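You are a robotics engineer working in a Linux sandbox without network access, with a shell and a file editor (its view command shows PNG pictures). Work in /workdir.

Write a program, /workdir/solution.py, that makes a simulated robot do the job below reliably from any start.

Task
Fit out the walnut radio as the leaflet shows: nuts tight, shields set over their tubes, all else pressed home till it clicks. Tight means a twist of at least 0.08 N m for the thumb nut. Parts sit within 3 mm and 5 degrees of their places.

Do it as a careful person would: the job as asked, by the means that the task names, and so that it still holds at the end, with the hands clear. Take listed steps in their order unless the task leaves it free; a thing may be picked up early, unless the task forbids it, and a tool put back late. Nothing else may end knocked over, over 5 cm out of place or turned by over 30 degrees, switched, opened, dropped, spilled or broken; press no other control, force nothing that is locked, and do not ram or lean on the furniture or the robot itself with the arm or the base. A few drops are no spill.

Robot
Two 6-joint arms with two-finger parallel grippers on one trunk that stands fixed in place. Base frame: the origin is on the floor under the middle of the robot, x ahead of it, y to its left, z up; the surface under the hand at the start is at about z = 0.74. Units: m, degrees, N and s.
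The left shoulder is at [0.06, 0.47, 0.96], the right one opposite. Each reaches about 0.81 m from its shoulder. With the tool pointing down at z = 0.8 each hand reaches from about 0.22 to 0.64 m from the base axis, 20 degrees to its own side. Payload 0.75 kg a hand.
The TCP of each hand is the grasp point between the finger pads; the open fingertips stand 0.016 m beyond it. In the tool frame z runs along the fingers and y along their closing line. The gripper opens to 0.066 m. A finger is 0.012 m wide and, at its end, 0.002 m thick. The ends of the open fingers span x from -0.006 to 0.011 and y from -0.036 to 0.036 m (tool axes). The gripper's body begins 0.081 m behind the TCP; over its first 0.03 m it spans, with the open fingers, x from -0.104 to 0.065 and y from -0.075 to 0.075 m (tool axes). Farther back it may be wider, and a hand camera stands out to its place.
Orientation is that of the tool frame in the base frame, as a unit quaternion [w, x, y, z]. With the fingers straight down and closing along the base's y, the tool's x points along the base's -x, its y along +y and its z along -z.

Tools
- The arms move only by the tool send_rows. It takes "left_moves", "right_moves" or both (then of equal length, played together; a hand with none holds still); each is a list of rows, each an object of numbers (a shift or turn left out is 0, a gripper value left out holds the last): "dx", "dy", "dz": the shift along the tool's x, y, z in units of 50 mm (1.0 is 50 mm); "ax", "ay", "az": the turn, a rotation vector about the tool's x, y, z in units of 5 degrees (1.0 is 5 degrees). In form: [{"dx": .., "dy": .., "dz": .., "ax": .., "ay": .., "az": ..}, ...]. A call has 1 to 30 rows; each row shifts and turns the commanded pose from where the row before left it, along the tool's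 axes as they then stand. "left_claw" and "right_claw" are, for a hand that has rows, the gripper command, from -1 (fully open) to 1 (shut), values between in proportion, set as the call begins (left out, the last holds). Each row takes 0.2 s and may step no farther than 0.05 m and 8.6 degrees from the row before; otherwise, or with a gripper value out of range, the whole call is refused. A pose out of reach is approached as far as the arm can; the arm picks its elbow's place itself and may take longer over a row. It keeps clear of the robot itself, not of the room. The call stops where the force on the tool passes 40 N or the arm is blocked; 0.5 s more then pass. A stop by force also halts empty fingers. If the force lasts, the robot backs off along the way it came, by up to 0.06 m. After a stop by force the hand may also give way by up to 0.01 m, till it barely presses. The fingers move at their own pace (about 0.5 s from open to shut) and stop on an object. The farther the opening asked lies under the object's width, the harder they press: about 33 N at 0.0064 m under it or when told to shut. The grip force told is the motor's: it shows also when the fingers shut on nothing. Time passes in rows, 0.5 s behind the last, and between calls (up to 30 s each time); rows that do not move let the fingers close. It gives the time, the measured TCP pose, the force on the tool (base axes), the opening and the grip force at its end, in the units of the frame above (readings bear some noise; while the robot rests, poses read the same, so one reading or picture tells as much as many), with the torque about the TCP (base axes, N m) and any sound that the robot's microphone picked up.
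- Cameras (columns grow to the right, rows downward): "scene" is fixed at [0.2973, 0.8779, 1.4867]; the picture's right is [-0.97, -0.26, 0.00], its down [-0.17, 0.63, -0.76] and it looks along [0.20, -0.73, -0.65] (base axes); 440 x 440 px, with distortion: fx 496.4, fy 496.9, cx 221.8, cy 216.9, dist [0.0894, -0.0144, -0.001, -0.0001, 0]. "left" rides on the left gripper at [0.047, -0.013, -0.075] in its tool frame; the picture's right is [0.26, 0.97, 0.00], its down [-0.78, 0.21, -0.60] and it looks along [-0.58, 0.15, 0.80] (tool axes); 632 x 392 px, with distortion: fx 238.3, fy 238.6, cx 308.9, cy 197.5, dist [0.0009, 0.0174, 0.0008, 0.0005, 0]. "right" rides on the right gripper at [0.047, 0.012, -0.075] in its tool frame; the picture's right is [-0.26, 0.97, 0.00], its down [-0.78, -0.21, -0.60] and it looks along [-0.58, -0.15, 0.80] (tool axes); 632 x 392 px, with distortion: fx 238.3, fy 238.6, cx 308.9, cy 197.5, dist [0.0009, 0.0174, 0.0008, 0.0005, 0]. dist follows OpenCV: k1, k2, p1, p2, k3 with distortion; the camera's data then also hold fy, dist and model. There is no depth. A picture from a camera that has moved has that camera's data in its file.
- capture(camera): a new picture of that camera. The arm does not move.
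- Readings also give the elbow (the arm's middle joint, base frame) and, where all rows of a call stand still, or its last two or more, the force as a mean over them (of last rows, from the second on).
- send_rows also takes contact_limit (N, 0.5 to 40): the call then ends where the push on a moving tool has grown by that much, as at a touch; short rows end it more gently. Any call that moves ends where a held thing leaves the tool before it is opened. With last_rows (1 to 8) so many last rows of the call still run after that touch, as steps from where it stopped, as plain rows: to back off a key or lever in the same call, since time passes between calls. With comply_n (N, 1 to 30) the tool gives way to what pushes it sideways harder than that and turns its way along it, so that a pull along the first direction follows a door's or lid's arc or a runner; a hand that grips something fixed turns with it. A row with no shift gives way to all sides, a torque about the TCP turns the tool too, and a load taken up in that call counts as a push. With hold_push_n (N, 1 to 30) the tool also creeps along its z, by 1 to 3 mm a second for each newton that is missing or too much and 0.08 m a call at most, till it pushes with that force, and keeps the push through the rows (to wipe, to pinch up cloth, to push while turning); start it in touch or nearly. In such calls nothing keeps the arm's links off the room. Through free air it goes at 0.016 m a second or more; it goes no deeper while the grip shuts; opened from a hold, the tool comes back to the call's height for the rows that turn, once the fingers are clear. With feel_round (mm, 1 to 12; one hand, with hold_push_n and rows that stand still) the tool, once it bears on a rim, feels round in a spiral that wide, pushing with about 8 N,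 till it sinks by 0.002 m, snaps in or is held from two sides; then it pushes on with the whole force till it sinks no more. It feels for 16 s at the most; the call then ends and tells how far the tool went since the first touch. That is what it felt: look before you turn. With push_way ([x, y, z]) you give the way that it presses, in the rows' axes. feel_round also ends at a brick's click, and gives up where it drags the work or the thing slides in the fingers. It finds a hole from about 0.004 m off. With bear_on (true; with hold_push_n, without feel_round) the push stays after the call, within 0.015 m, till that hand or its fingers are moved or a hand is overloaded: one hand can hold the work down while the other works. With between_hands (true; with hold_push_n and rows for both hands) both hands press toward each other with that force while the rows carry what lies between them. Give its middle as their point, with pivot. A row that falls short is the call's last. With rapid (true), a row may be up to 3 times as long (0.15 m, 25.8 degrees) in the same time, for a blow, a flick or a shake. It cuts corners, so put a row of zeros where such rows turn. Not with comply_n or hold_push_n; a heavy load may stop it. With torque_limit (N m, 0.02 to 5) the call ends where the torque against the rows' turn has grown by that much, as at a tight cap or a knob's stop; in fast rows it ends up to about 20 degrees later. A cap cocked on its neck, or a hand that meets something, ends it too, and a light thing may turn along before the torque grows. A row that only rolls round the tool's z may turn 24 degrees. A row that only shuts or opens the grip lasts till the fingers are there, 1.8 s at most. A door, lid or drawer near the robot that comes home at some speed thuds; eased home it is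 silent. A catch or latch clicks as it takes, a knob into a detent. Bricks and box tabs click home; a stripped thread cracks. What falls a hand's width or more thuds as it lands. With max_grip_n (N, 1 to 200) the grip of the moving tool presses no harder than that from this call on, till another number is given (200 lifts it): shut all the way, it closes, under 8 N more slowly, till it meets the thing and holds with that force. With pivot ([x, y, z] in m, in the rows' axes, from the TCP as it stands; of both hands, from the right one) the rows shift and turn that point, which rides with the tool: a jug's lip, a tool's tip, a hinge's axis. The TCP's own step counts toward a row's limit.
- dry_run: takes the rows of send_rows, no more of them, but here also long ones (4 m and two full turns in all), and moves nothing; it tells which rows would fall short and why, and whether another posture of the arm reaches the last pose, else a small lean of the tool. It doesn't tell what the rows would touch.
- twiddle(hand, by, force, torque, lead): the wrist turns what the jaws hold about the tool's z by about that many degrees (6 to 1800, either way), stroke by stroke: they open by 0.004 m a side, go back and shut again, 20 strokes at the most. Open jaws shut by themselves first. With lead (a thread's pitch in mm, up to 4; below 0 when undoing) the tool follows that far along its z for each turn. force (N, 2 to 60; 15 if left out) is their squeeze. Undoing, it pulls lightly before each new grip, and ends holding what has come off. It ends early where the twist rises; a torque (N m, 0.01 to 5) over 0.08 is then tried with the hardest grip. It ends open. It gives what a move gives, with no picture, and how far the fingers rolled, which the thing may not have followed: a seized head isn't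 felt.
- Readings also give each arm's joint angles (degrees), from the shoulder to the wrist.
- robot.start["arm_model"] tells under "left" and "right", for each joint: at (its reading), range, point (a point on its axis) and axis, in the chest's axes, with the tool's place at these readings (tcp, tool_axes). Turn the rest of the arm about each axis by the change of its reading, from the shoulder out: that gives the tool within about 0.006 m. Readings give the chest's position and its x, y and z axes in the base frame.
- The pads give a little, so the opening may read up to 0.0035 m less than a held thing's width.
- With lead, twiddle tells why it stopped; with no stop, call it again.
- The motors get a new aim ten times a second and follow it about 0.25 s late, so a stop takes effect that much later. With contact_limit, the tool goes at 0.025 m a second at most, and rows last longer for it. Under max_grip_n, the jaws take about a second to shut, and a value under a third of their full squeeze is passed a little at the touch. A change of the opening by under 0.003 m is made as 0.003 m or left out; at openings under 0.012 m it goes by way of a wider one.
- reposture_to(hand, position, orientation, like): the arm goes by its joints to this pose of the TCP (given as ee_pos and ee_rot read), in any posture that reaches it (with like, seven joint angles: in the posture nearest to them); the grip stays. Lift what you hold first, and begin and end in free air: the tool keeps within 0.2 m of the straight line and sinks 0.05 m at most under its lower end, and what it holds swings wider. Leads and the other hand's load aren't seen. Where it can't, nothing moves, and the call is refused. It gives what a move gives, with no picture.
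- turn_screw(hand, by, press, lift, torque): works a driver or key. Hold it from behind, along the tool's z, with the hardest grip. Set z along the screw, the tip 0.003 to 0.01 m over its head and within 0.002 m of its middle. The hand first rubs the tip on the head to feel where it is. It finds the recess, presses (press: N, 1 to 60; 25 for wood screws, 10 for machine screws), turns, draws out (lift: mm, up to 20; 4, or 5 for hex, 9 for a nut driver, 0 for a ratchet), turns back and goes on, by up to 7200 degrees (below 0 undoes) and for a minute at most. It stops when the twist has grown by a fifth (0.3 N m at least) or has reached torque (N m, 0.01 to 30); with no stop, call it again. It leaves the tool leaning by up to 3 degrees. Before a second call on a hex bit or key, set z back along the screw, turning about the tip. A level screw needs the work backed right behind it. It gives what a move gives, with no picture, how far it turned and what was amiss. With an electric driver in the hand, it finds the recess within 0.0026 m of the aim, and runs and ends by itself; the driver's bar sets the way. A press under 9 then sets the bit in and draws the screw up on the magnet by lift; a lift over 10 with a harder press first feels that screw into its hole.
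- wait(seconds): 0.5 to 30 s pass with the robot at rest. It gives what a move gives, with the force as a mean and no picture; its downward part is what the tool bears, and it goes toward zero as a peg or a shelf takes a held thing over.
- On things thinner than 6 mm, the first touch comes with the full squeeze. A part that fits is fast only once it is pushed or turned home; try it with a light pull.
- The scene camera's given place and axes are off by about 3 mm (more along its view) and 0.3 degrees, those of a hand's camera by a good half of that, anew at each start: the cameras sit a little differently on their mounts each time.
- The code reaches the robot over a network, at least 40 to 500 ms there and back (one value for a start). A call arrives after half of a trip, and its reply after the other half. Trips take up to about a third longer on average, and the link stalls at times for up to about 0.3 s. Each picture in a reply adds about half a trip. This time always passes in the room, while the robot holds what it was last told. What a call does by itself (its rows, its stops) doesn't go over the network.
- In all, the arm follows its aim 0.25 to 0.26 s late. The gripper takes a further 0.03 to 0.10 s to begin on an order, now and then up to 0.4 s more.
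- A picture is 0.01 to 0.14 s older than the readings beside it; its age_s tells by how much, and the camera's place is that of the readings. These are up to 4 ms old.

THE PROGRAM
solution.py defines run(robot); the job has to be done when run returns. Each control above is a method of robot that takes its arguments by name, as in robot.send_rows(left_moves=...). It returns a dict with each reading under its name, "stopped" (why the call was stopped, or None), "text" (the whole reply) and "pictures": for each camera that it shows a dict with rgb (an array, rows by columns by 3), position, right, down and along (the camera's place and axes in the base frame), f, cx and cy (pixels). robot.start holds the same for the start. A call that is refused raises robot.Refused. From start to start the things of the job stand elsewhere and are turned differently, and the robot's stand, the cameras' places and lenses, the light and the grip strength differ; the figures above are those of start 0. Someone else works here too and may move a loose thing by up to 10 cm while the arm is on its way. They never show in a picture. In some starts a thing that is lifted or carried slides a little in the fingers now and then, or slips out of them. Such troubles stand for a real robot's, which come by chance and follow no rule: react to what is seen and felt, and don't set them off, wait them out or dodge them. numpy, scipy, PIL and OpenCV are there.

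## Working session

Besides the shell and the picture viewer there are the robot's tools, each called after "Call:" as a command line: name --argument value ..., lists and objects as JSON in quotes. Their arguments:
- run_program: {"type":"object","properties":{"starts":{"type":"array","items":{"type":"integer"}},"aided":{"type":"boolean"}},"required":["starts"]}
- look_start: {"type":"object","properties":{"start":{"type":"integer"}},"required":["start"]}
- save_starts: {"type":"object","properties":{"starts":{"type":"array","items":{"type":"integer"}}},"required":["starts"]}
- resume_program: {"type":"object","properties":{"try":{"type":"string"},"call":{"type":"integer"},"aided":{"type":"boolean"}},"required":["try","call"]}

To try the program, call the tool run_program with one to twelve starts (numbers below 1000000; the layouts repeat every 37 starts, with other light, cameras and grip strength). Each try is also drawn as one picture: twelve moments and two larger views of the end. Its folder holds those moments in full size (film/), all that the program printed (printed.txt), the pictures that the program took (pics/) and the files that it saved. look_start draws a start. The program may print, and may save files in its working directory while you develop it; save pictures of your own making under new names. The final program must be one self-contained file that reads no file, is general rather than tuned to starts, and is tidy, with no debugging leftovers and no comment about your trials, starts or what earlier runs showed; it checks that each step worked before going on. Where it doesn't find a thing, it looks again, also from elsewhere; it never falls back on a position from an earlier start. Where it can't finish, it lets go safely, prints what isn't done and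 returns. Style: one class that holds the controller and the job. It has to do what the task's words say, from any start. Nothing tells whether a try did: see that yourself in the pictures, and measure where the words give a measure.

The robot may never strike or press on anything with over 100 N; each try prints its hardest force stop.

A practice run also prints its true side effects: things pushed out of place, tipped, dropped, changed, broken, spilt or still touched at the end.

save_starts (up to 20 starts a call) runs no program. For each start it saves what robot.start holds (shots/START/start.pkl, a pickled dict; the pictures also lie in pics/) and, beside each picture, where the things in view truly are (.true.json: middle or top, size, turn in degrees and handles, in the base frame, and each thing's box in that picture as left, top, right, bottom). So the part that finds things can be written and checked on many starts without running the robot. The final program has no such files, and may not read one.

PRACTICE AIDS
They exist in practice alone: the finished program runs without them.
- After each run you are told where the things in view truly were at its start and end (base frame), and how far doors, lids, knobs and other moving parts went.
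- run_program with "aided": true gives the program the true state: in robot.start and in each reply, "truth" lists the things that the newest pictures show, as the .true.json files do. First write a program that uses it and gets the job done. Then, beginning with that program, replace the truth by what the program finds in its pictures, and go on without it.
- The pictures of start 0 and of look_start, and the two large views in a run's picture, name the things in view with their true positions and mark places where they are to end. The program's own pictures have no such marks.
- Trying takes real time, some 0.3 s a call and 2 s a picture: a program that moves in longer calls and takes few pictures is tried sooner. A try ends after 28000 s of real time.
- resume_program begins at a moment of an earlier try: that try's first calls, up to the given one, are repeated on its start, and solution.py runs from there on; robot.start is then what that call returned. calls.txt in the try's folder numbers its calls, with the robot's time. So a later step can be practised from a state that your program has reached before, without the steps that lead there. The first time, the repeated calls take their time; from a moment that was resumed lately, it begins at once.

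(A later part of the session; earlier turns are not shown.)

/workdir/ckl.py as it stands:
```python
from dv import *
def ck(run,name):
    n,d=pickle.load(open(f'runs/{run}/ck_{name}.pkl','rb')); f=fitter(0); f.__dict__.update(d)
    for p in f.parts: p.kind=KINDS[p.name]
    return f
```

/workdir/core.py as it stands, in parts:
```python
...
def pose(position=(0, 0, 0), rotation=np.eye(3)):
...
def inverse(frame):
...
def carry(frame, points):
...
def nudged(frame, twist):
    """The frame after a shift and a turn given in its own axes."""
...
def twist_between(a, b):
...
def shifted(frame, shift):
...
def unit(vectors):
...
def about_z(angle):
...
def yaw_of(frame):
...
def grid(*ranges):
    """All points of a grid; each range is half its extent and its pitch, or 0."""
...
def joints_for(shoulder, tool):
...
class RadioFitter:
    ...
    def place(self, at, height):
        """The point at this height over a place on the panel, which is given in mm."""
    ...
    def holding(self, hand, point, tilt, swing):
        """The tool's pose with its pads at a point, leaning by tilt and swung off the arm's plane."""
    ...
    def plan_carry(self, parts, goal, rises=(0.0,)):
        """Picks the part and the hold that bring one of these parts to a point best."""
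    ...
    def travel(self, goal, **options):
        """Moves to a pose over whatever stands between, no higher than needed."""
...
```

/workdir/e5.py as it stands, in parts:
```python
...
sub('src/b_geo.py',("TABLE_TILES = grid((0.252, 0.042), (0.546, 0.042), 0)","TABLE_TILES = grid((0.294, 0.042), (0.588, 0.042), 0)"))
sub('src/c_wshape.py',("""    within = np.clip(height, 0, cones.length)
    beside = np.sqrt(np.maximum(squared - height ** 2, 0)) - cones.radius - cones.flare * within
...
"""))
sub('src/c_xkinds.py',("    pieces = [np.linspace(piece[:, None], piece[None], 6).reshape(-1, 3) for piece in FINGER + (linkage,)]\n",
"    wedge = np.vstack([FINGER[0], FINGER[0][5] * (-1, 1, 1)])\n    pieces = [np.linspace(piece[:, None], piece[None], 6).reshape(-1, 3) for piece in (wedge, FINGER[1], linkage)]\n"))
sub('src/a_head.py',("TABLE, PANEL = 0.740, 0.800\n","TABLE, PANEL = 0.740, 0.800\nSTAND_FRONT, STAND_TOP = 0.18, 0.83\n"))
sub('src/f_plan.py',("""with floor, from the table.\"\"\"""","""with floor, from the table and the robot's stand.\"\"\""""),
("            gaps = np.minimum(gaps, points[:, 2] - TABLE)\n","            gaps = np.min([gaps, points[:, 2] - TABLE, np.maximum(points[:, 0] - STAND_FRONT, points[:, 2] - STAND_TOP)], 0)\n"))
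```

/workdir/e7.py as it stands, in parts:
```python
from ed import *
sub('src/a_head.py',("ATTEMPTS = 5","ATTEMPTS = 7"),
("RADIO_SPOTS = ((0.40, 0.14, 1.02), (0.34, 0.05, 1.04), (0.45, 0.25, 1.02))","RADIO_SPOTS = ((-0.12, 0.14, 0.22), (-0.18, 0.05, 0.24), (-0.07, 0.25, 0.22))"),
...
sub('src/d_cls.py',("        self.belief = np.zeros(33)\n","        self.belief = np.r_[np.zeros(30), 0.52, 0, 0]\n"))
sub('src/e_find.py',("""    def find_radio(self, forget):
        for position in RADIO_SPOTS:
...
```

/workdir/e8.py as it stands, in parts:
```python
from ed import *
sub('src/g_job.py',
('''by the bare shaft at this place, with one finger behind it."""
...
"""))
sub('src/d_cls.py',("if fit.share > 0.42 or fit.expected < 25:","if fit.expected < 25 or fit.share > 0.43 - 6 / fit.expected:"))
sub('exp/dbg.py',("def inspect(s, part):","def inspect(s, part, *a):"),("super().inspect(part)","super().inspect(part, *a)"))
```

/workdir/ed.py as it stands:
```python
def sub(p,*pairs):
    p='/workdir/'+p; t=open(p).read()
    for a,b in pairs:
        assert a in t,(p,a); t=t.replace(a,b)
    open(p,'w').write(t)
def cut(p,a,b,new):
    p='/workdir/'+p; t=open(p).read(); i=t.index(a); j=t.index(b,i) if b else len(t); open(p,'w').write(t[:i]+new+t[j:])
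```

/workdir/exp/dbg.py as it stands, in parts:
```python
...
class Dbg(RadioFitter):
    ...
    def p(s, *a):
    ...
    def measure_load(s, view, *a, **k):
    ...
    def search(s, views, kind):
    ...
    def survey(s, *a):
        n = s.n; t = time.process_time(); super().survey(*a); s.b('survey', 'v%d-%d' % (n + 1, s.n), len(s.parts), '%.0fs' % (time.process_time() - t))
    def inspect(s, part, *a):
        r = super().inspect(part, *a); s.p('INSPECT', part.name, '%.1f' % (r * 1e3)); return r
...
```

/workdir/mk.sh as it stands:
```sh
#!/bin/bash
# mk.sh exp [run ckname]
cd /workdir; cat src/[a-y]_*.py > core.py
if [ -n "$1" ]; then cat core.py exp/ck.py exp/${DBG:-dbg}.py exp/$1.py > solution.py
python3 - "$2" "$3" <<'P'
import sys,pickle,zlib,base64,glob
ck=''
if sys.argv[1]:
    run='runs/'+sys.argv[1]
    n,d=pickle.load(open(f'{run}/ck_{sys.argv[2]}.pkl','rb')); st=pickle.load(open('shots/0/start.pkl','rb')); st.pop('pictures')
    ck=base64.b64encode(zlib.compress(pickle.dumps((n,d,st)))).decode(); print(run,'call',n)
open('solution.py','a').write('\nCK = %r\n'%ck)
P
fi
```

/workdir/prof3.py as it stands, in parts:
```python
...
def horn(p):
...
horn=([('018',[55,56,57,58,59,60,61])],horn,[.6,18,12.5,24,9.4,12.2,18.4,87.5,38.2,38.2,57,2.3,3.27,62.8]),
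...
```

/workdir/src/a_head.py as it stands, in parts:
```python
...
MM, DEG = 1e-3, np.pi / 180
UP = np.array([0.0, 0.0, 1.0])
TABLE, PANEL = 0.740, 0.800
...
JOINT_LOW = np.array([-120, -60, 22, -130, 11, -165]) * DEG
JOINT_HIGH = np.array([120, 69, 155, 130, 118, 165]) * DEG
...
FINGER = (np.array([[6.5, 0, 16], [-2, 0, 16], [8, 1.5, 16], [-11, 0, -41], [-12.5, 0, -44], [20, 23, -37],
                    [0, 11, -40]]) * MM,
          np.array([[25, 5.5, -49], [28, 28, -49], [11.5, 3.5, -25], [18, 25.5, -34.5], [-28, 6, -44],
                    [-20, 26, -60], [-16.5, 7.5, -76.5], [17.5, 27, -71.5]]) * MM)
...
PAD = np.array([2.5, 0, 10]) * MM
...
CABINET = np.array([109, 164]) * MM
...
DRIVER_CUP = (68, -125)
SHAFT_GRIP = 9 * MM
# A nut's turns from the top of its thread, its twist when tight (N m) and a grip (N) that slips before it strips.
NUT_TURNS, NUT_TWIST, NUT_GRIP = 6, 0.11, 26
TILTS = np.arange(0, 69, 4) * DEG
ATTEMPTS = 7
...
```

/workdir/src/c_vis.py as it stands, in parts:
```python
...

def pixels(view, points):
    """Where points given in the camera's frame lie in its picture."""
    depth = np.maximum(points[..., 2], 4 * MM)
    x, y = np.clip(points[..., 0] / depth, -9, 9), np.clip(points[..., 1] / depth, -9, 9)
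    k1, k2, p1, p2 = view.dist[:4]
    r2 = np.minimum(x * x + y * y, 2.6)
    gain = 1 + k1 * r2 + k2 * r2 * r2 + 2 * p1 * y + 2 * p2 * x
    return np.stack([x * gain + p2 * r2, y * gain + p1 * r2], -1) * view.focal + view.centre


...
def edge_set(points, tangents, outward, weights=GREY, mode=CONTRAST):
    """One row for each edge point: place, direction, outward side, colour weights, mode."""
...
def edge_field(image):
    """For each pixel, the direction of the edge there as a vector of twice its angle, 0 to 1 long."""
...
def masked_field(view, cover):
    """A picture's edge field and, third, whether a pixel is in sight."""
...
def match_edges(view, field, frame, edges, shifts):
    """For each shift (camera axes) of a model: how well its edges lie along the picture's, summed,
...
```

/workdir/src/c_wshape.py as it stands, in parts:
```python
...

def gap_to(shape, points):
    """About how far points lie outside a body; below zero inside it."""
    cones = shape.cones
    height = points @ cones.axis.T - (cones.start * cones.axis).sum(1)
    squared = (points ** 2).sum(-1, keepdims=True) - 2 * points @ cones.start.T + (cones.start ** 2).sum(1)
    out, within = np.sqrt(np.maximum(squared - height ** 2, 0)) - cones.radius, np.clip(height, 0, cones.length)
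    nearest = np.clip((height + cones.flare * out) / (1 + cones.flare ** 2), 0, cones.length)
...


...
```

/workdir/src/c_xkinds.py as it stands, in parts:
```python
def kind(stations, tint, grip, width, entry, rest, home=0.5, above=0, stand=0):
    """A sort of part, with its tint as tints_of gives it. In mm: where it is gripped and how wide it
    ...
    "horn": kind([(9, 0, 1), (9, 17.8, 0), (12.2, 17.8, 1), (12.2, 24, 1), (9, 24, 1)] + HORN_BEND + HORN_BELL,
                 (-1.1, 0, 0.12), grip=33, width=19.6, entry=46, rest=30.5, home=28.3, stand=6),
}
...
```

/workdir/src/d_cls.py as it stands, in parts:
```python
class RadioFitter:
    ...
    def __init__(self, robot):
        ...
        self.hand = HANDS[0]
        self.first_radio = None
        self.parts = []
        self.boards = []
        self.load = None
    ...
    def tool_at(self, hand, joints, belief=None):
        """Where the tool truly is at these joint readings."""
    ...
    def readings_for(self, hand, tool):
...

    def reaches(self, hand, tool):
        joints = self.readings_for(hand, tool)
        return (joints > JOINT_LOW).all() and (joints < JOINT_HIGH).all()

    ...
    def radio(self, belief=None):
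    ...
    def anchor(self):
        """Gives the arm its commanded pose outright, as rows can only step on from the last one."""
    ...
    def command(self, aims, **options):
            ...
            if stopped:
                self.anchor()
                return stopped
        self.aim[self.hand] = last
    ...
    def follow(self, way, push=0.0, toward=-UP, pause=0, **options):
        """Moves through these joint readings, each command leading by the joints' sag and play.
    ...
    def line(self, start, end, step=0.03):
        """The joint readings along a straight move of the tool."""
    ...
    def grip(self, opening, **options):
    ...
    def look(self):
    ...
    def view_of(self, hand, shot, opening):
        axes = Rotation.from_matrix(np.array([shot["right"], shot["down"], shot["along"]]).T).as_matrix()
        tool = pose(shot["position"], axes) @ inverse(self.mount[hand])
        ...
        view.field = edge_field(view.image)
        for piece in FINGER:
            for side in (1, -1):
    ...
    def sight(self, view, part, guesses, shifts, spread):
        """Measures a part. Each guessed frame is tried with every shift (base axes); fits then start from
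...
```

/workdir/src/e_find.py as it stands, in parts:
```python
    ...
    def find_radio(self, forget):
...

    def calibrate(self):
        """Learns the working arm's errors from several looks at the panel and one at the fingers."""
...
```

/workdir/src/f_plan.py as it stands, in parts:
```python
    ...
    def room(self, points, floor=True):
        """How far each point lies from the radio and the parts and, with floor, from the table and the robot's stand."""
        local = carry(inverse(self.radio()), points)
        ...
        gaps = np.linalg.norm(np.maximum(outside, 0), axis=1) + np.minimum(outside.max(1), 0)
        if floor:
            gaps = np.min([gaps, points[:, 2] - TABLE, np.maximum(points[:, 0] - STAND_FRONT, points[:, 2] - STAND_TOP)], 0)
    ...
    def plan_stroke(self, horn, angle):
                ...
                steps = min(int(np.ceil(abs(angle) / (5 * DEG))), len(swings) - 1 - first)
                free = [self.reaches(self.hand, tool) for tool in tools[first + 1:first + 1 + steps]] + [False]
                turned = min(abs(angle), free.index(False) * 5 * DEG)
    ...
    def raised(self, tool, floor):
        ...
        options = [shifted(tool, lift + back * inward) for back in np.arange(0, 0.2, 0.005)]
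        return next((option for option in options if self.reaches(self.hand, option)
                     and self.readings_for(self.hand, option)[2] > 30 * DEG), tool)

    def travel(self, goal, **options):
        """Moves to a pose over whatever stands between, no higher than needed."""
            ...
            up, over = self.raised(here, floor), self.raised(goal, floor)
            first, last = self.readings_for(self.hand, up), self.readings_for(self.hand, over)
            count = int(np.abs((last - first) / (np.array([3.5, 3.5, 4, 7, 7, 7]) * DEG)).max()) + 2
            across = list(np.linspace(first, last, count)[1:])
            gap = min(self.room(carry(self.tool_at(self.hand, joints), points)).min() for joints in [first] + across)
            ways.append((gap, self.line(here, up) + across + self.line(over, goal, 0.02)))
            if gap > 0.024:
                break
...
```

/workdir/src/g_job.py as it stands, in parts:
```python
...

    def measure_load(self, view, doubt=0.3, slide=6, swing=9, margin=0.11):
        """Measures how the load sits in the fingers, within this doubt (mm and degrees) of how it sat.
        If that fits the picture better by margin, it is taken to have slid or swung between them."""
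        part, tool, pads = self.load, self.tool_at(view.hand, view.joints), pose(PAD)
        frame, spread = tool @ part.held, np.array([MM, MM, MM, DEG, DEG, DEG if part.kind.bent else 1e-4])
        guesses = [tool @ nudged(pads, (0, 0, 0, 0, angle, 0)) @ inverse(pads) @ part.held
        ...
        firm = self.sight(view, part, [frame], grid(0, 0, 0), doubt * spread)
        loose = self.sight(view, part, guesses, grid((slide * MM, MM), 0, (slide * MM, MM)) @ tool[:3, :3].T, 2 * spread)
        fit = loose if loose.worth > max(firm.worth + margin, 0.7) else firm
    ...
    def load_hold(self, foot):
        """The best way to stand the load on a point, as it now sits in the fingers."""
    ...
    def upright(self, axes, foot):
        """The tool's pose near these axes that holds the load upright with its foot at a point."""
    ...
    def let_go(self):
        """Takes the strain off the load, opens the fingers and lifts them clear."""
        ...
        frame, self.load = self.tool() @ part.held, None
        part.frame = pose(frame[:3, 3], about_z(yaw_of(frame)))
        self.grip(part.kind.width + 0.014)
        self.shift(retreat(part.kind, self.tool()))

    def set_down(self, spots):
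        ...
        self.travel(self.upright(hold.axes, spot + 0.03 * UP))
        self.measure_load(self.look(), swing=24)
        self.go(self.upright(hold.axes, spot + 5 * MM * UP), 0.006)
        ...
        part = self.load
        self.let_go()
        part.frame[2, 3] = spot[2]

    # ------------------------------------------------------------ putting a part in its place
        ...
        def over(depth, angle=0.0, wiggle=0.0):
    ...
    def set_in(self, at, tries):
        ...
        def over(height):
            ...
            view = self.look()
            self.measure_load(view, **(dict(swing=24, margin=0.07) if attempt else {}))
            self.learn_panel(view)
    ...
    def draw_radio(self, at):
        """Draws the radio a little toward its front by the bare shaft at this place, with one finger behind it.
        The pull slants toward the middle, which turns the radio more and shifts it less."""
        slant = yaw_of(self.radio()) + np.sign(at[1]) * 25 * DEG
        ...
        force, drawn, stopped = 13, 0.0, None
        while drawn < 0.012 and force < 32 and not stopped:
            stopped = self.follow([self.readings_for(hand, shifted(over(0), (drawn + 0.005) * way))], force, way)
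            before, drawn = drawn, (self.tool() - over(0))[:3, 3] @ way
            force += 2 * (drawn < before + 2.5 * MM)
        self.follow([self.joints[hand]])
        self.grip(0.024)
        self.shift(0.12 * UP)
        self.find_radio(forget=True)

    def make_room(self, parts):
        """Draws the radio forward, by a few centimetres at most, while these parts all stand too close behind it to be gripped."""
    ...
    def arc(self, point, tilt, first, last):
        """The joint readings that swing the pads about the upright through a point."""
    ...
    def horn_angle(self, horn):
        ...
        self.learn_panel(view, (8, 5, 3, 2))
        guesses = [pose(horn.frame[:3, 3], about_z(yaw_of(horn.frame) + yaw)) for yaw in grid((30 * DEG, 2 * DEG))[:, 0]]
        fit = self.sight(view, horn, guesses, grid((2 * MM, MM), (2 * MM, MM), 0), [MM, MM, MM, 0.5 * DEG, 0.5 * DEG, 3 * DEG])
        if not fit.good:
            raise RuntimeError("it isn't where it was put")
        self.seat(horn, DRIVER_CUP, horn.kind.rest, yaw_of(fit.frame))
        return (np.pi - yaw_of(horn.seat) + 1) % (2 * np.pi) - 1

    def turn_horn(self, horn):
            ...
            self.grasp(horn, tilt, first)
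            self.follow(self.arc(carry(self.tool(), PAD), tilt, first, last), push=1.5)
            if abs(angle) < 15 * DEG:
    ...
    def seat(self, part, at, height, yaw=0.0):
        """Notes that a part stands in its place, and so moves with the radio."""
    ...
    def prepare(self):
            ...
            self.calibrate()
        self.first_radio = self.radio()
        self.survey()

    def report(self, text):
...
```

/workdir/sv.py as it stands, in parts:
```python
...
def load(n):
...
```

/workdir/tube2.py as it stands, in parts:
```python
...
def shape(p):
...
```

```bash
cd /workdir && cp -r src old/src7 && cat > e9.py <<'E'
from ed import *
sub('src/a_head.py',
 ('SHAFT_GRIP = 9 * MM\n', '''SHAFT_GRIP = 9 * MM
# The leaflet's corners, from the middle of its lower edge; it leans back on its easel.
LEAFLET = np.array([[0, 210, 0], [0, -210, 0], [144, -210, 260], [144, 210, 260]]) * MM
'''))
sub('src/c_vis.py',
 ('def pixels(view, points):', '''def picture(shot):
    """A camera's picture with its edge field, its lens and the camera's pose as it was read."""
    image = cv2.GaussianBlur(shot["rgb"].astype(np.float32), (0, 0), 0.6)
    axes = Rotation.from_matrix(np.array([shot["right"], shot["down"], shot["along"]]).T).as_matrix()
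    return Record(image=image, field=edge_field(image), read=pose(shot["position"], axes),
                  focal=np.array([shot["f"], shot.get("fy", shot["f"])]), centre=np.array([shot["cx"], shot["cy"]]),
                  dist=np.array(shot.get("dist", [0] * 5)), fingers=np.zeros(image.shape[:2], np.uint8))


def pixels(view, points):'''))
sub('src/c_wshape.py',
 ('def gap_to(shape, points):', '''def gap_beyond(faces):
    """About how far points lie outside a block, given how far they lie beyond each of its faces."""
    return np.linalg.norm(np.maximum(faces, 0), axis=1) + np.minimum(faces.max(1), 0)


def gap_to(shape, points):'''))
cut('src/d_cls.py','        axes = Rotation.from_matrix(np.array([shot["right"]','        for piece in FINGER:','''        view = picture(shot)
        view.hand, view.opening = hand, opening
        view.joints = joints_for(self.shoulder[hand], view.read @ inverse(self.mount[hand]))
''')
sub('src/d_cls.py',('        self.first_radio = None\n','        self.first_radio = None\n        self.leaflet = None\n'))
sub('src/e_find.py',
 ('    def calibrate(self):','''    def find_leaflet(self):
        """Searches the scene camera's picture for the leaflet's outline, so that the hands can keep off it."""
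        view = picture(self.robot.capture(camera="scene")["pictures"]["scene"])
        field, to_camera = masked_field(view, view.fingers), inverse(view.read)
        edges = np.vstack([edge_set(np.linspace(a, b, 30), unit(b - a), UP) for a, b in zip(LEAFLET, np.roll(LEAFLET, 1, 0))])
        shifts, best = grid((0.15, 0.004), (0.25, 0.004), 0), 0.4
        for yaw in grid((30 * DEG, 2 * DEG))[:, 0]:
            frame = pose(self.radio()[:3, 3] + (0.2, 0, TABLE - PANEL), about_z(yaw))
            fitting, seen = match_edges(view, field, to_camera @ frame, edges, shifts @ to_camera[:3, :3].T)
            scores = fitting / (seen + 15)
            if scores.max() > best:
                best, self.leaflet = scores.max(), shifted(frame, shifts[scores.argmax()])

    def calibrate(self):'''))
cut('src/f_plan.py','        """How far each point lies from the radio','        if floor:','''        """How far each point lies from all that stands on the table and, with floor, from it and the robot's stand."""
        local = carry(inverse(self.radio()), points)
        gaps = gap_beyond(np.c_[np.abs(local[:, :2]) - CABINET, local[:, 2]])
        if self.leaflet is not None:
            local, corner = carry(inverse(self.leaflet), points), LEAFLET[3]
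            before = local @ unit(np.cross(corner, (0, 1, 0)))
            gaps = np.minimum(gaps, gap_beyond(np.c_[before, np.abs(local) - corner]))
''')
sub('src/f_plan.py',
 ('free = [self.reaches(self.hand, tool) for tool in tools[first + 1:first + 1 + steps]] + [False]',
  'free = [self.reaches(self.hand, tool, 40 * DEG) for tool in tools[first + 1:first + 1 + steps]] + [False]'),
 ('''        return next((option for option in options if self.reaches(self.hand, option)
                     and self.readings_for(self.hand, option)[2] > 30 * DEG), tool)
''','''        return next((option for option in options if self.reaches(self.hand, option, 30 * DEG)), tool)

    def crossing(self, start, end):
        """The joint readings from one pose to another. The horn, which is top-heavy, stays as near upright
        as the wrist allows; with anything else each joint turns evenly."""
        first, last = self.readings_for(self.hand, start), self.readings_for(self.hand, end)
        count = int(np.abs((last - first) / (np.array([3.5, 3.5, 4, 7, 7, 7]) * DEG)).max()) + 2
        if not (self.load and self.load.kind.bent):
            return list(np.linspace(first, last, count))
        way = []
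        for twist in np.linspace(0, twist_between(start, end), count):
            tools = [nudged(nudged(start, twist), (0, 0, 0, 0, lean, 0)) for lean in np.arange(30) * DEG]
            way.append(self.readings_for(self.hand, next((tool for tool in tools if self.reaches(self.hand, tool)), tools[0])))
        return way
'''),
 ('''            first, last = self.readings_for(self.hand, up), self.readings_for(self.hand, over)
            count = int(np.abs((last - first) / (np.array([3.5, 3.5, 4, 7, 7, 7]) * DEG)).max()) + 2
            across = list(np.linspace(first, last, count)[1:])
            gap = min(self.room(carry(self.tool_at(self.hand, joints), points)).min() for joints in [first] + across)
            ways.append((gap, self.line(here, up) + across + self.line(over, goal, 0.02)))
''','''            across = self.crossing(up, over)
            gap = min(self.room(carry(self.tool_at(self.hand, joints), points)).min() for joints in across)
            ways.append((gap, self.line(here, up) + across[1:] + self.line(over, goal, 0.02)))
'''))
sub('src/d_cls.py',
 ('''    def reaches(self, hand, tool):
        joints = self.readings_for(hand, tool)
        return (joints > JOINT_LOW).all() and (joints < JOINT_HIGH).all()''',
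  '''    def reaches(self, hand, tool, elbow=0.0):
        """Whether a pose is within the joints' limits, with the elbow bent by this much at least."""
        joints = self.readings_for(hand, tool)
        return (joints > JOINT_LOW).all() and (joints < JOINT_HIGH).all() and joints[2] > elbow'''))
sub('src/g_job.py',
 ('''    def measure_load(self, view, doubt=0.3, slide=6, swing=9, margin=0.11):
        """Measures how the load sits in the fingers, within this doubt (mm and degrees) of how it sat.
        If that fits the picture better by margin, it is taken to have slid or swung between them."""
        part, tool, pads = self.load, self.tool_at(view.hand, view.joints), pose(PAD)
''','''    def measure_load(self, view, doubt=0.3, margin=0.11, jolted=False):
        """Measures how the load sits in the fingers, within this doubt (mm and degrees) of how it sat.
        If that fits the picture better by margin, it is taken to have slid or swung between them;
        a tall part may swing far when it is jolted, and the horn by its own weight."""
        part, tool, pads = self.load, self.tool_at(view.hand, view.joints), pose(PAD)
        swing = 45 if part.kind.bent else 24 if jolted and part.kind.shape.height > 0.05 else 9
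'''),
 ('grid((slide * MM, MM), 0, (slide * MM, MM))','grid((6 * MM, MM), 0, (6 * MM, MM))'),
 ('self.measure_load(self.look(), swing=24)','self.measure_load(self.look(), jolted=True)'),
 ('self.measure_load(view, **(dict(swing=24, margin=0.07) if attempt else {}))','self.measure_load(view, margin=0.07 if attempt else 0.11, jolted=attempt > 0)'),
 ('''        part.frame = pose(frame[:3, 3], about_z(yaw_of(frame)))
''','''        part.frame = pose(frame[:3, 3], about_z(yaw_of(frame)))
        if part.seat is not None:
            self.seat(part, part.seat[:2, 3] / MM, part.kind.rest, yaw_of(frame))
'''),
 ('''            self.let_go()
            self.seat(horn, DRIVER_CUP, horn.kind.rest, yaw_of(horn.frame))
''','''            self.let_go()
'''),
 ('''            self.let_go()
            self.seat(part, at, part.kind.rest, yaw_of(part.frame))
''','''            self.let_go()
'''),
 ('self.follow(self.arc(carry(self.tool(), PAD), tilt, first, last), push=1.5)','self.follow(self.arc(carry(self.tool(), PAD), tilt, first, last), push=4)'),
 ('''        guesses = [pose(horn.frame[:3, 3], about_z(yaw_of(horn.frame) + yaw)) for yaw in grid((30 * DEG, 2 * DEG))[:, 0]]
        fit = self.sight(view, horn, guesses, grid((2 * MM, MM), (2 * MM, MM), 0), [MM, MM, MM, 0.5 * DEG, 0.5 * DEG, 3 * DEG])
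        if not fit.good:
            raise RuntimeError("it isn't where it was put")
        self.seat(horn, DRIVER_CUP, horn.kind.rest, yaw_of(fit.frame))
        return (np.pi - yaw_of(horn.seat) + 1) % (2 * np.pi) - 1
''','''        for reach in (30, 180):
            guesses = [horn.frame @ pose(rotation=about_z(yaw)) for yaw in grid((reach * DEG, 2 * DEG))[:, 0]]
            fit = self.sight(view, horn, guesses, grid((2 * MM, MM), (2 * MM, MM), 0), [MM, MM, MM, 0.5 * DEG, 0.5 * DEG, 3 * DEG])
            if fit.score + fit.share > HORN_SURE:
                self.seat(horn, DRIVER_CUP, horn.kind.rest, yaw_of(fit.frame))
                return (np.pi - yaw_of(horn.seat) + 1) % (2 * np.pi) - 1
        raise RuntimeError("it isn't where it was put")
'''.replace('HORN_SURE','0.92')),
 ('''        while drawn < 0.012 and force < 32 and not stopped:
            stopped = self.follow([self.readings_for(hand, shifted(over(0), (drawn + 0.005) * way))], force, way)
''','''        while drawn < 0.012 and force < 24 and not stopped:
            stopped = self.follow([self.readings_for(hand, shifted(over(0), (drawn + 0.005) * way))], force, way + 0.3 * UP)
'''),
 ('''        self.follow([self.joints[hand]])
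        self.grip(0.024)''','''        self.anchor()
        self.grip(0.024)'''),
 ('''        The pull slants toward the middle, which turns the radio more and shifts it less."""''','''        The pull slants toward the middle, which turns the radio more and shifts it less, and a little upward."""'''),
 ('''        self.find_radio(forget=True)
        self.survey(attempt)''','''        self.find_radio(forget=True)
        self.survey(attempt)
        self.find_leaflet()'''),
 ('''        self.first_radio = self.radio()
''','''        self.first_radio = self.radio()
        self.find_leaflet()
'''))
sub('src/c_xkinds.py',('grip=33, width=19.6, entry=46','grip=36, width=19.6, entry=46'))
sub('exp/dbg.py',('    def inspect(s, part, *a):','''    def find_leaflet(s):
        super().find_leaflet(); s.p('LEAFLET', None if s.leaflet is None else (s.leaflet[:2, 3] * 1e3, yaw_of(s.leaflet) / DEG))
    def inspect(s, part, *a):'''))
E
python3 e9.py && ./mk.sh f1 && python3 - <<'E'
import glob,re,numpy as np
# scores of the looks at the horn from above
v=[]
for f in sorted(glob.glob('runs/03[4679]*/log.txt')):
    L=[l for l in open(f)]
    for i,l in enumerate(L):
        if re.search(r'v\d+ horn  w',l) and 'panel v' in L[i-1] and 'start45' not in f:
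            m=re.search(r'sc(\S+) sh(\S+)',l); v.append(float(m.group(1))+float(m.group(2)))
v=np.sort(v); print(len(v),v[:12].round(2),np.median(v))
E
```

```text
173 [0.96 0.97 0.98 1.01 1.01 1.03 1.04 1.05 1.08 1.09 1.1  1.11] 1.31
```

```bash
cd /workdir && sed -i 's/fit.score + fit.share > 0.92/fit.score + fit.share > 0.88/' src/g_job.py && ./mk.sh f1 && cat > t36.py <<'E'
from ckl import *
import sys,os
def job(run):
    if not os.path.exists(f'runs/{run}/ck_16.pkl'): return run+' -'
    f=ck(run,'16'); shot=json.load(open(f'runs/{run}/pics/000_scene.json')); shot['rgb']=cv2.imread(f'runs/{run}/pics/000_scene.png')[...,::-1]
    f.robot=Record(capture=lambda camera:{'pictures':{'scene':shot}}); f.leaflet=None; f.find_leaflet()
    if f.leaflet is None: return run+' no leaflet'
    horn=[p for p in f.parts if p.name=='horn']
    if not horn: return run+' no horn'
    horn=horn[0]; kind=horn.kind; goal=f.place(DRIVER_CUP,kind.home); out=''
    for g in (33,36):
        kind.grip=g*MM; plan=f.plan_carry([horn],goal); out+=' cost %.1f'%plan.cost
    h=plan.hold; f.hand=h.hand; T=f.holding(h.hand,carry(horn.frame,kind.grip*UP),h.tilt,h.swing); horn.held=inverse(T)@horn.frame; f.load=horn
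    f.joints[f.hand]=f.readings_for(f.hand,shifted(T,.04*UP)); f.state=dict(f.state); f.state[f.hand+'_gripper_width']=.0195
    got=[]; f.drive=lambda way,**k: got.append(way)
    hold=f.load_hold(goal); f.travel(f.upright(hold.axes,f.place(DRIVER_CUP,kind.above+.03)))
    Q=np.array(got[0]); H=[f.tool_at(f.hand,q)@horn.held for q in Q]; lean=max(np.degrees(np.arccos(min(1,x[2,2]))) for x in H)
    P=np.vstack([carry(x,kind.shape.rims[::3,:3]) for x in H]); local=carry(inverse(f.leaflet),P); c=LEAFLET[3]
    leaf=gap_beyond(np.c_[local@unit(np.cross(c,(0,1,0))),np.abs(local)-c]).min()
    return run+out+' tilt %.0f swing %.0f>%.0f rows %d lean %.0f leaflet %.0f q5min %.0f maxstep %s'%(h.tilt/DEG,h.swing/DEG,hold.swing/DEG,len(Q),lean,leaf*1e3,Q[:,4].min()/DEG,np.abs(np.diff(Q,axis=0)/DEG).max(0).round().astype(int))
from multiprocessing import Pool
cv2.setNumThreads(1)
for t in Pool(2).imap(job,[p[5:] for p in sorted(glob.glob('runs/03[79]_*')+glob.glob('runs/036_start1[037]'))]): print(t,flush=True)
E
time python3 t36.py
```

```text
036_start10 cost 15.3 cost 16.2 tilt 60 swing -45>30 rows 29 lean 6 leaflet 49 q5min 11 maxstep [ 0  2  4 37  4 39]
036_start13 cost 15.2 cost 16.0 tilt 60 swing -60>-30 rows 9 lean 0 leaflet 123 q5min 38 maxstep [3 3 5 2 7 5]
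036_start17 cost 19.8 cost 21.9 tilt 68 swing -25>45 rows 35 lean 15 leaflet 83 q5min 11 maxstep [  0   3   8 103   4 104]
037_start1 cost 18.5 cost 20.2 tilt 64 swing -25>-40 rows 11 lean 0 leaflet 132 q5min 29 maxstep [3 3 5 5 3 5]
037_start16 cost 12.8 cost 13.1 tilt 56 swing -35>-20 rows 9 lean 0 leaflet 56 q5min 30 maxstep [3 2 4 6 3 8]
037_start18 cost 13.4 cost 13.7 tilt 56 swing -55>30 rows 29 lean 4 leaflet 72 q5min 11 maxstep [ 1  2  4 23  5 25]
037_start19 cost 17.4 cost 19.2 tilt 64 swing -35>35 rows 32 lean 10 leaflet 126 q5min 11 maxstep [ 0  3  6 89  3 90]
037_start37 cost 16.4 cost 17.8 tilt 64 swing -40>-35 rows 10 lean 0 leaflet 114 q5min 44 maxstep [3 3 3 2 1 4]
037_start39 cost 17.2 cost 18.6 tilt 68 swing -30>-50 rows 14 lean 0 leaflet 101 q5min 36 maxstep [4 4 7 4 3 5]
037_start40 cost 16.3 cost 17.5 tilt 60 swing -50>30 rows 30 lean 6 leaflet 105 q5min 11 maxstep [ 1  2  4 37  4 40]
037_start44 cost 18.4 cost 20.3 tilt 64 swing -30>45 rows 34 lean 12 leaflet 115 q5min 11 maxstep [ 0  3  6 96  5 98]
037_start47 cost 15.2 cost 16.0 tilt 60 swing -45>30 rows 29 lean 6 leaflet 42 q5min 11 maxstep [ 0  2  4 37  4 39]
037_start51 cost 10.8 cost 10.7 tilt 36 swing -60>10 rows 19 lean 0 leaflet 109 q5min 34 maxstep [ 1  3  5  6  5 10]
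037_start52 cost 24.6 cost 25.9 tilt 64 swing -20>-35 rows 10 lean 0 leaflet 137 q5min 25 maxstep [3 3 4 5 3 6]
037_start53 cost 12.8 cost 13.1 tilt 56 swing -35>-20 rows 9 lean 0 leaflet 53 q5min 31 maxstep [3 2 4 6 3 9]
039_start2 cost 17.4 cost 18.9 tilt 68 swing -30>-50 rows 14 lean 0 leaflet 100 q5min 36 maxstep [3 3 5 4 3 4]
039_start38 cost 18.4 cost 20.1 tilt 64 swing -25>-40 rows 11 lean 0 leaflet 132 q5min 29 maxstep [3 3 5 5 3 5]
039_start41 cost 23.9 cost 25.0 tilt 64 swing -15>40 rows 29 lean 8 leaflet 70 q5min 11 maxstep [ 0  3  4 38  3 39]
039_start42 cost 13.5 cost 13.8 tilt 52 swing -60>-30 rows 10 lean 0 leaflet 124 q5min 37 maxstep [3 4 7 2 6 5]
039_start43 cost 15.5 cost 16.1 tilt 60 swing -65>35 rows 33 lean 11 leaflet 69 q5min 11 maxstep [ 1  3  7 81  4 83]
039_start45 cost 14.9 cost 15.5 tilt 60 swing -30>-40 rows 12 lean 0 leaflet 102 q5min 33 maxstep [4 4 7 4 2 6]
039_start46 cost 18.0 cost 19.5 tilt 64 swing -25>40 rows 33 lean 13 leaflet 120 q5min 11 maxstep [ 1  3  8 76  3 78]
039_start48 cost 17.7 cost 19.5 tilt 64 swing -35>-40 rows 10 lean 0 leaflet 61 q5min 42 maxstep [3 3 4 3 1 4]
039_start49 cost 17.8 cost 19.6 tilt 64 swing -20>-30 rows 10 lean 0 leaflet 78 q5min 24 maxstep [3 3 2 6 2 7]
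039_start7 cost 18.4 cost 20.3 tilt 64 swing -30>45 rows 34 lean 11 leaflet 75 q5min 11 maxstep [ 0  3  6 96  5 98]
039_start76 cost 17.5 cost 19.0 tilt 68 swing -30>-50 rows 13 lean 0 leaflet 76 q5min 36 maxstep [4 3 6 4 3 5]
039_start81 cost 18.2 cost 20.1 tilt 64 swing -30>45 rows 34 lean 11 leaflet 103 q5min 11 maxstep [ 0  3  6 96  5 98]
real	3m4.850s
user	5m47.698s
sys	0m10.243s
```

```bash
cd /workdir && cat > e10.py <<'E'
from ed import *
cut('src/f_plan.py','    def crossing(self, start, end):','    def travel(self','''    def crossing(self, start, end):
        """The joint readings from one pose to another, and how far (degrees) the load is tipped on the way.
        The horn, which is top-heavy, stays as upright as a bent wrist allows; else each joint turns evenly."""
        first, last = self.readings_for(self.hand, start), self.readings_for(self.hand, end)
        count = int(np.abs((last - first) / (np.array([3.5, 3.5, 4, 7, 7, 7]) * DEG)).max()) + 2
        if not (self.load and self.load.kind.bent):
            return list(np.linspace(first, last, count)), 0
        way, tipped = [], 0
        for twist in np.linspace(0, twist_between(start, end), count):
            leaning = [self.readings_for(self.hand, nudged(nudged(start, twist), (0, 0, 0, 0, lean * DEG, 0))) for lean in range(40)]
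            lean = np.argmax([joints[4] > 17 * DEG and abs(joints[3]) < JOINT_HIGH[3] for joints in leaning])
            way.append(leaning[lean])
            tipped = max(tipped, lean)
        return way, tipped

''')
sub('src/f_plan.py',('''            across = self.crossing(up, over)
            gap = min(self.room(carry(self.tool_at(self.hand, joints), points)).min() for joints in across)
            ways.append((gap, self.line(here, up) + across[1:] + self.line(over, goal, 0.02)))
            if gap > 0.024:
''','''            across, tipped = self.crossing(up, over)
            gap = min(self.room(carry(self.tool_at(self.hand, joints), points)).min() for joints in across)
            ways.append((min(gap, 0.03) - tipped * MM, self.line(here, up) + across[1:] + self.line(over, goal, 0.02)))
            if ways[-1][0] > 0.024:
'''))
E
python3 e10.py && ./mk.sh f1 && sed -i "s/for g in (33,36):/for g in (36,):/; s/return run+out+' tilt/return run+out+' top %.0f'%(max(x[2,3] for x in H)*1e3)+' tilt/" t36.py && sed -i "s#sorted(glob.glob('runs/03\[79\]_\*')+glob.glob('runs/036_start1\[037\]'))#['runs/'+r for r in '036_start10 036_start17 037_start18 037_start19 037_start44 037_start47 039_start41 039_start43 039_start46 039_start7 039_start49 037_start52'.split()]#" t36.py && time python3 t36.py
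```

```text
036_start10 cost 16.2 top 935 tilt 60 swing -45>30 rows 30 lean 4 leaflet 85 q5min 17 maxstep [ 0  3  5 20  5 22]
036_start17 cost 21.9 top 1035 tilt 68 swing -25>45 rows 38 lean 3 leaflet 111 q5min 17 maxstep [ 0  3  6 18  5 20]
037_start18 cost 13.7 top 910 tilt 56 swing -55>30 rows 30 lean 4 leaflet 72 q5min 17 maxstep [ 1  3  5 17  5 19]
037_start19 cost 19.2 top 985 tilt 64 swing -35>35 rows 34 lean 3 leaflet 138 q5min 17 maxstep [ 0  3  5 17  5 19]
037_start44 cost 20.3 top 985 tilt 64 swing -30>45 rows 37 lean 4 leaflet 116 q5min 17 maxstep [ 0  4  7 22  5 24]
037_start47 cost 16.0 top 935 tilt 60 swing -45>30 rows 30 lean 4 leaflet 79 q5min 17 maxstep [ 0  3  4 20  5 22]
039_start41 cost 25.0 top 960 tilt 64 swing -15>40 rows 30 lean 3 leaflet 115 q5min 17 maxstep [ 0  3  5 13  4 14]
039_start43 cost 16.1 top 985 tilt 60 swing -65>35 rows 37 lean 4 leaflet 104 q5min 17 maxstep [ 1  4  7 22  5 24]
039_start46 cost 19.5 top 1010 tilt 64 swing -25>40 rows 35 lean 3 leaflet 141 q5min 17 maxstep [ 0  3  6 15  5 16]
039_start7 cost 20.3 top 985 tilt 64 swing -30>45 rows 37 lean 4 leaflet 76 q5min 17 maxstep [ 0  4  7 24  5 25]
039_start49 cost 19.6 top 876 tilt 64 swing -20>-30 rows 10 lean 0 leaflet 78 q5min 24 maxstep [3 3 2 6 2 7]
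037_start52 cost 25.9 top 876 tilt 64 swing -20>-35 rows 10 lean 0 leaflet 137 q5min 25 maxstep [3 3 4 5 3 6]
real	0m57.384s
user	1m46.686s
sys	0m4.918s
```

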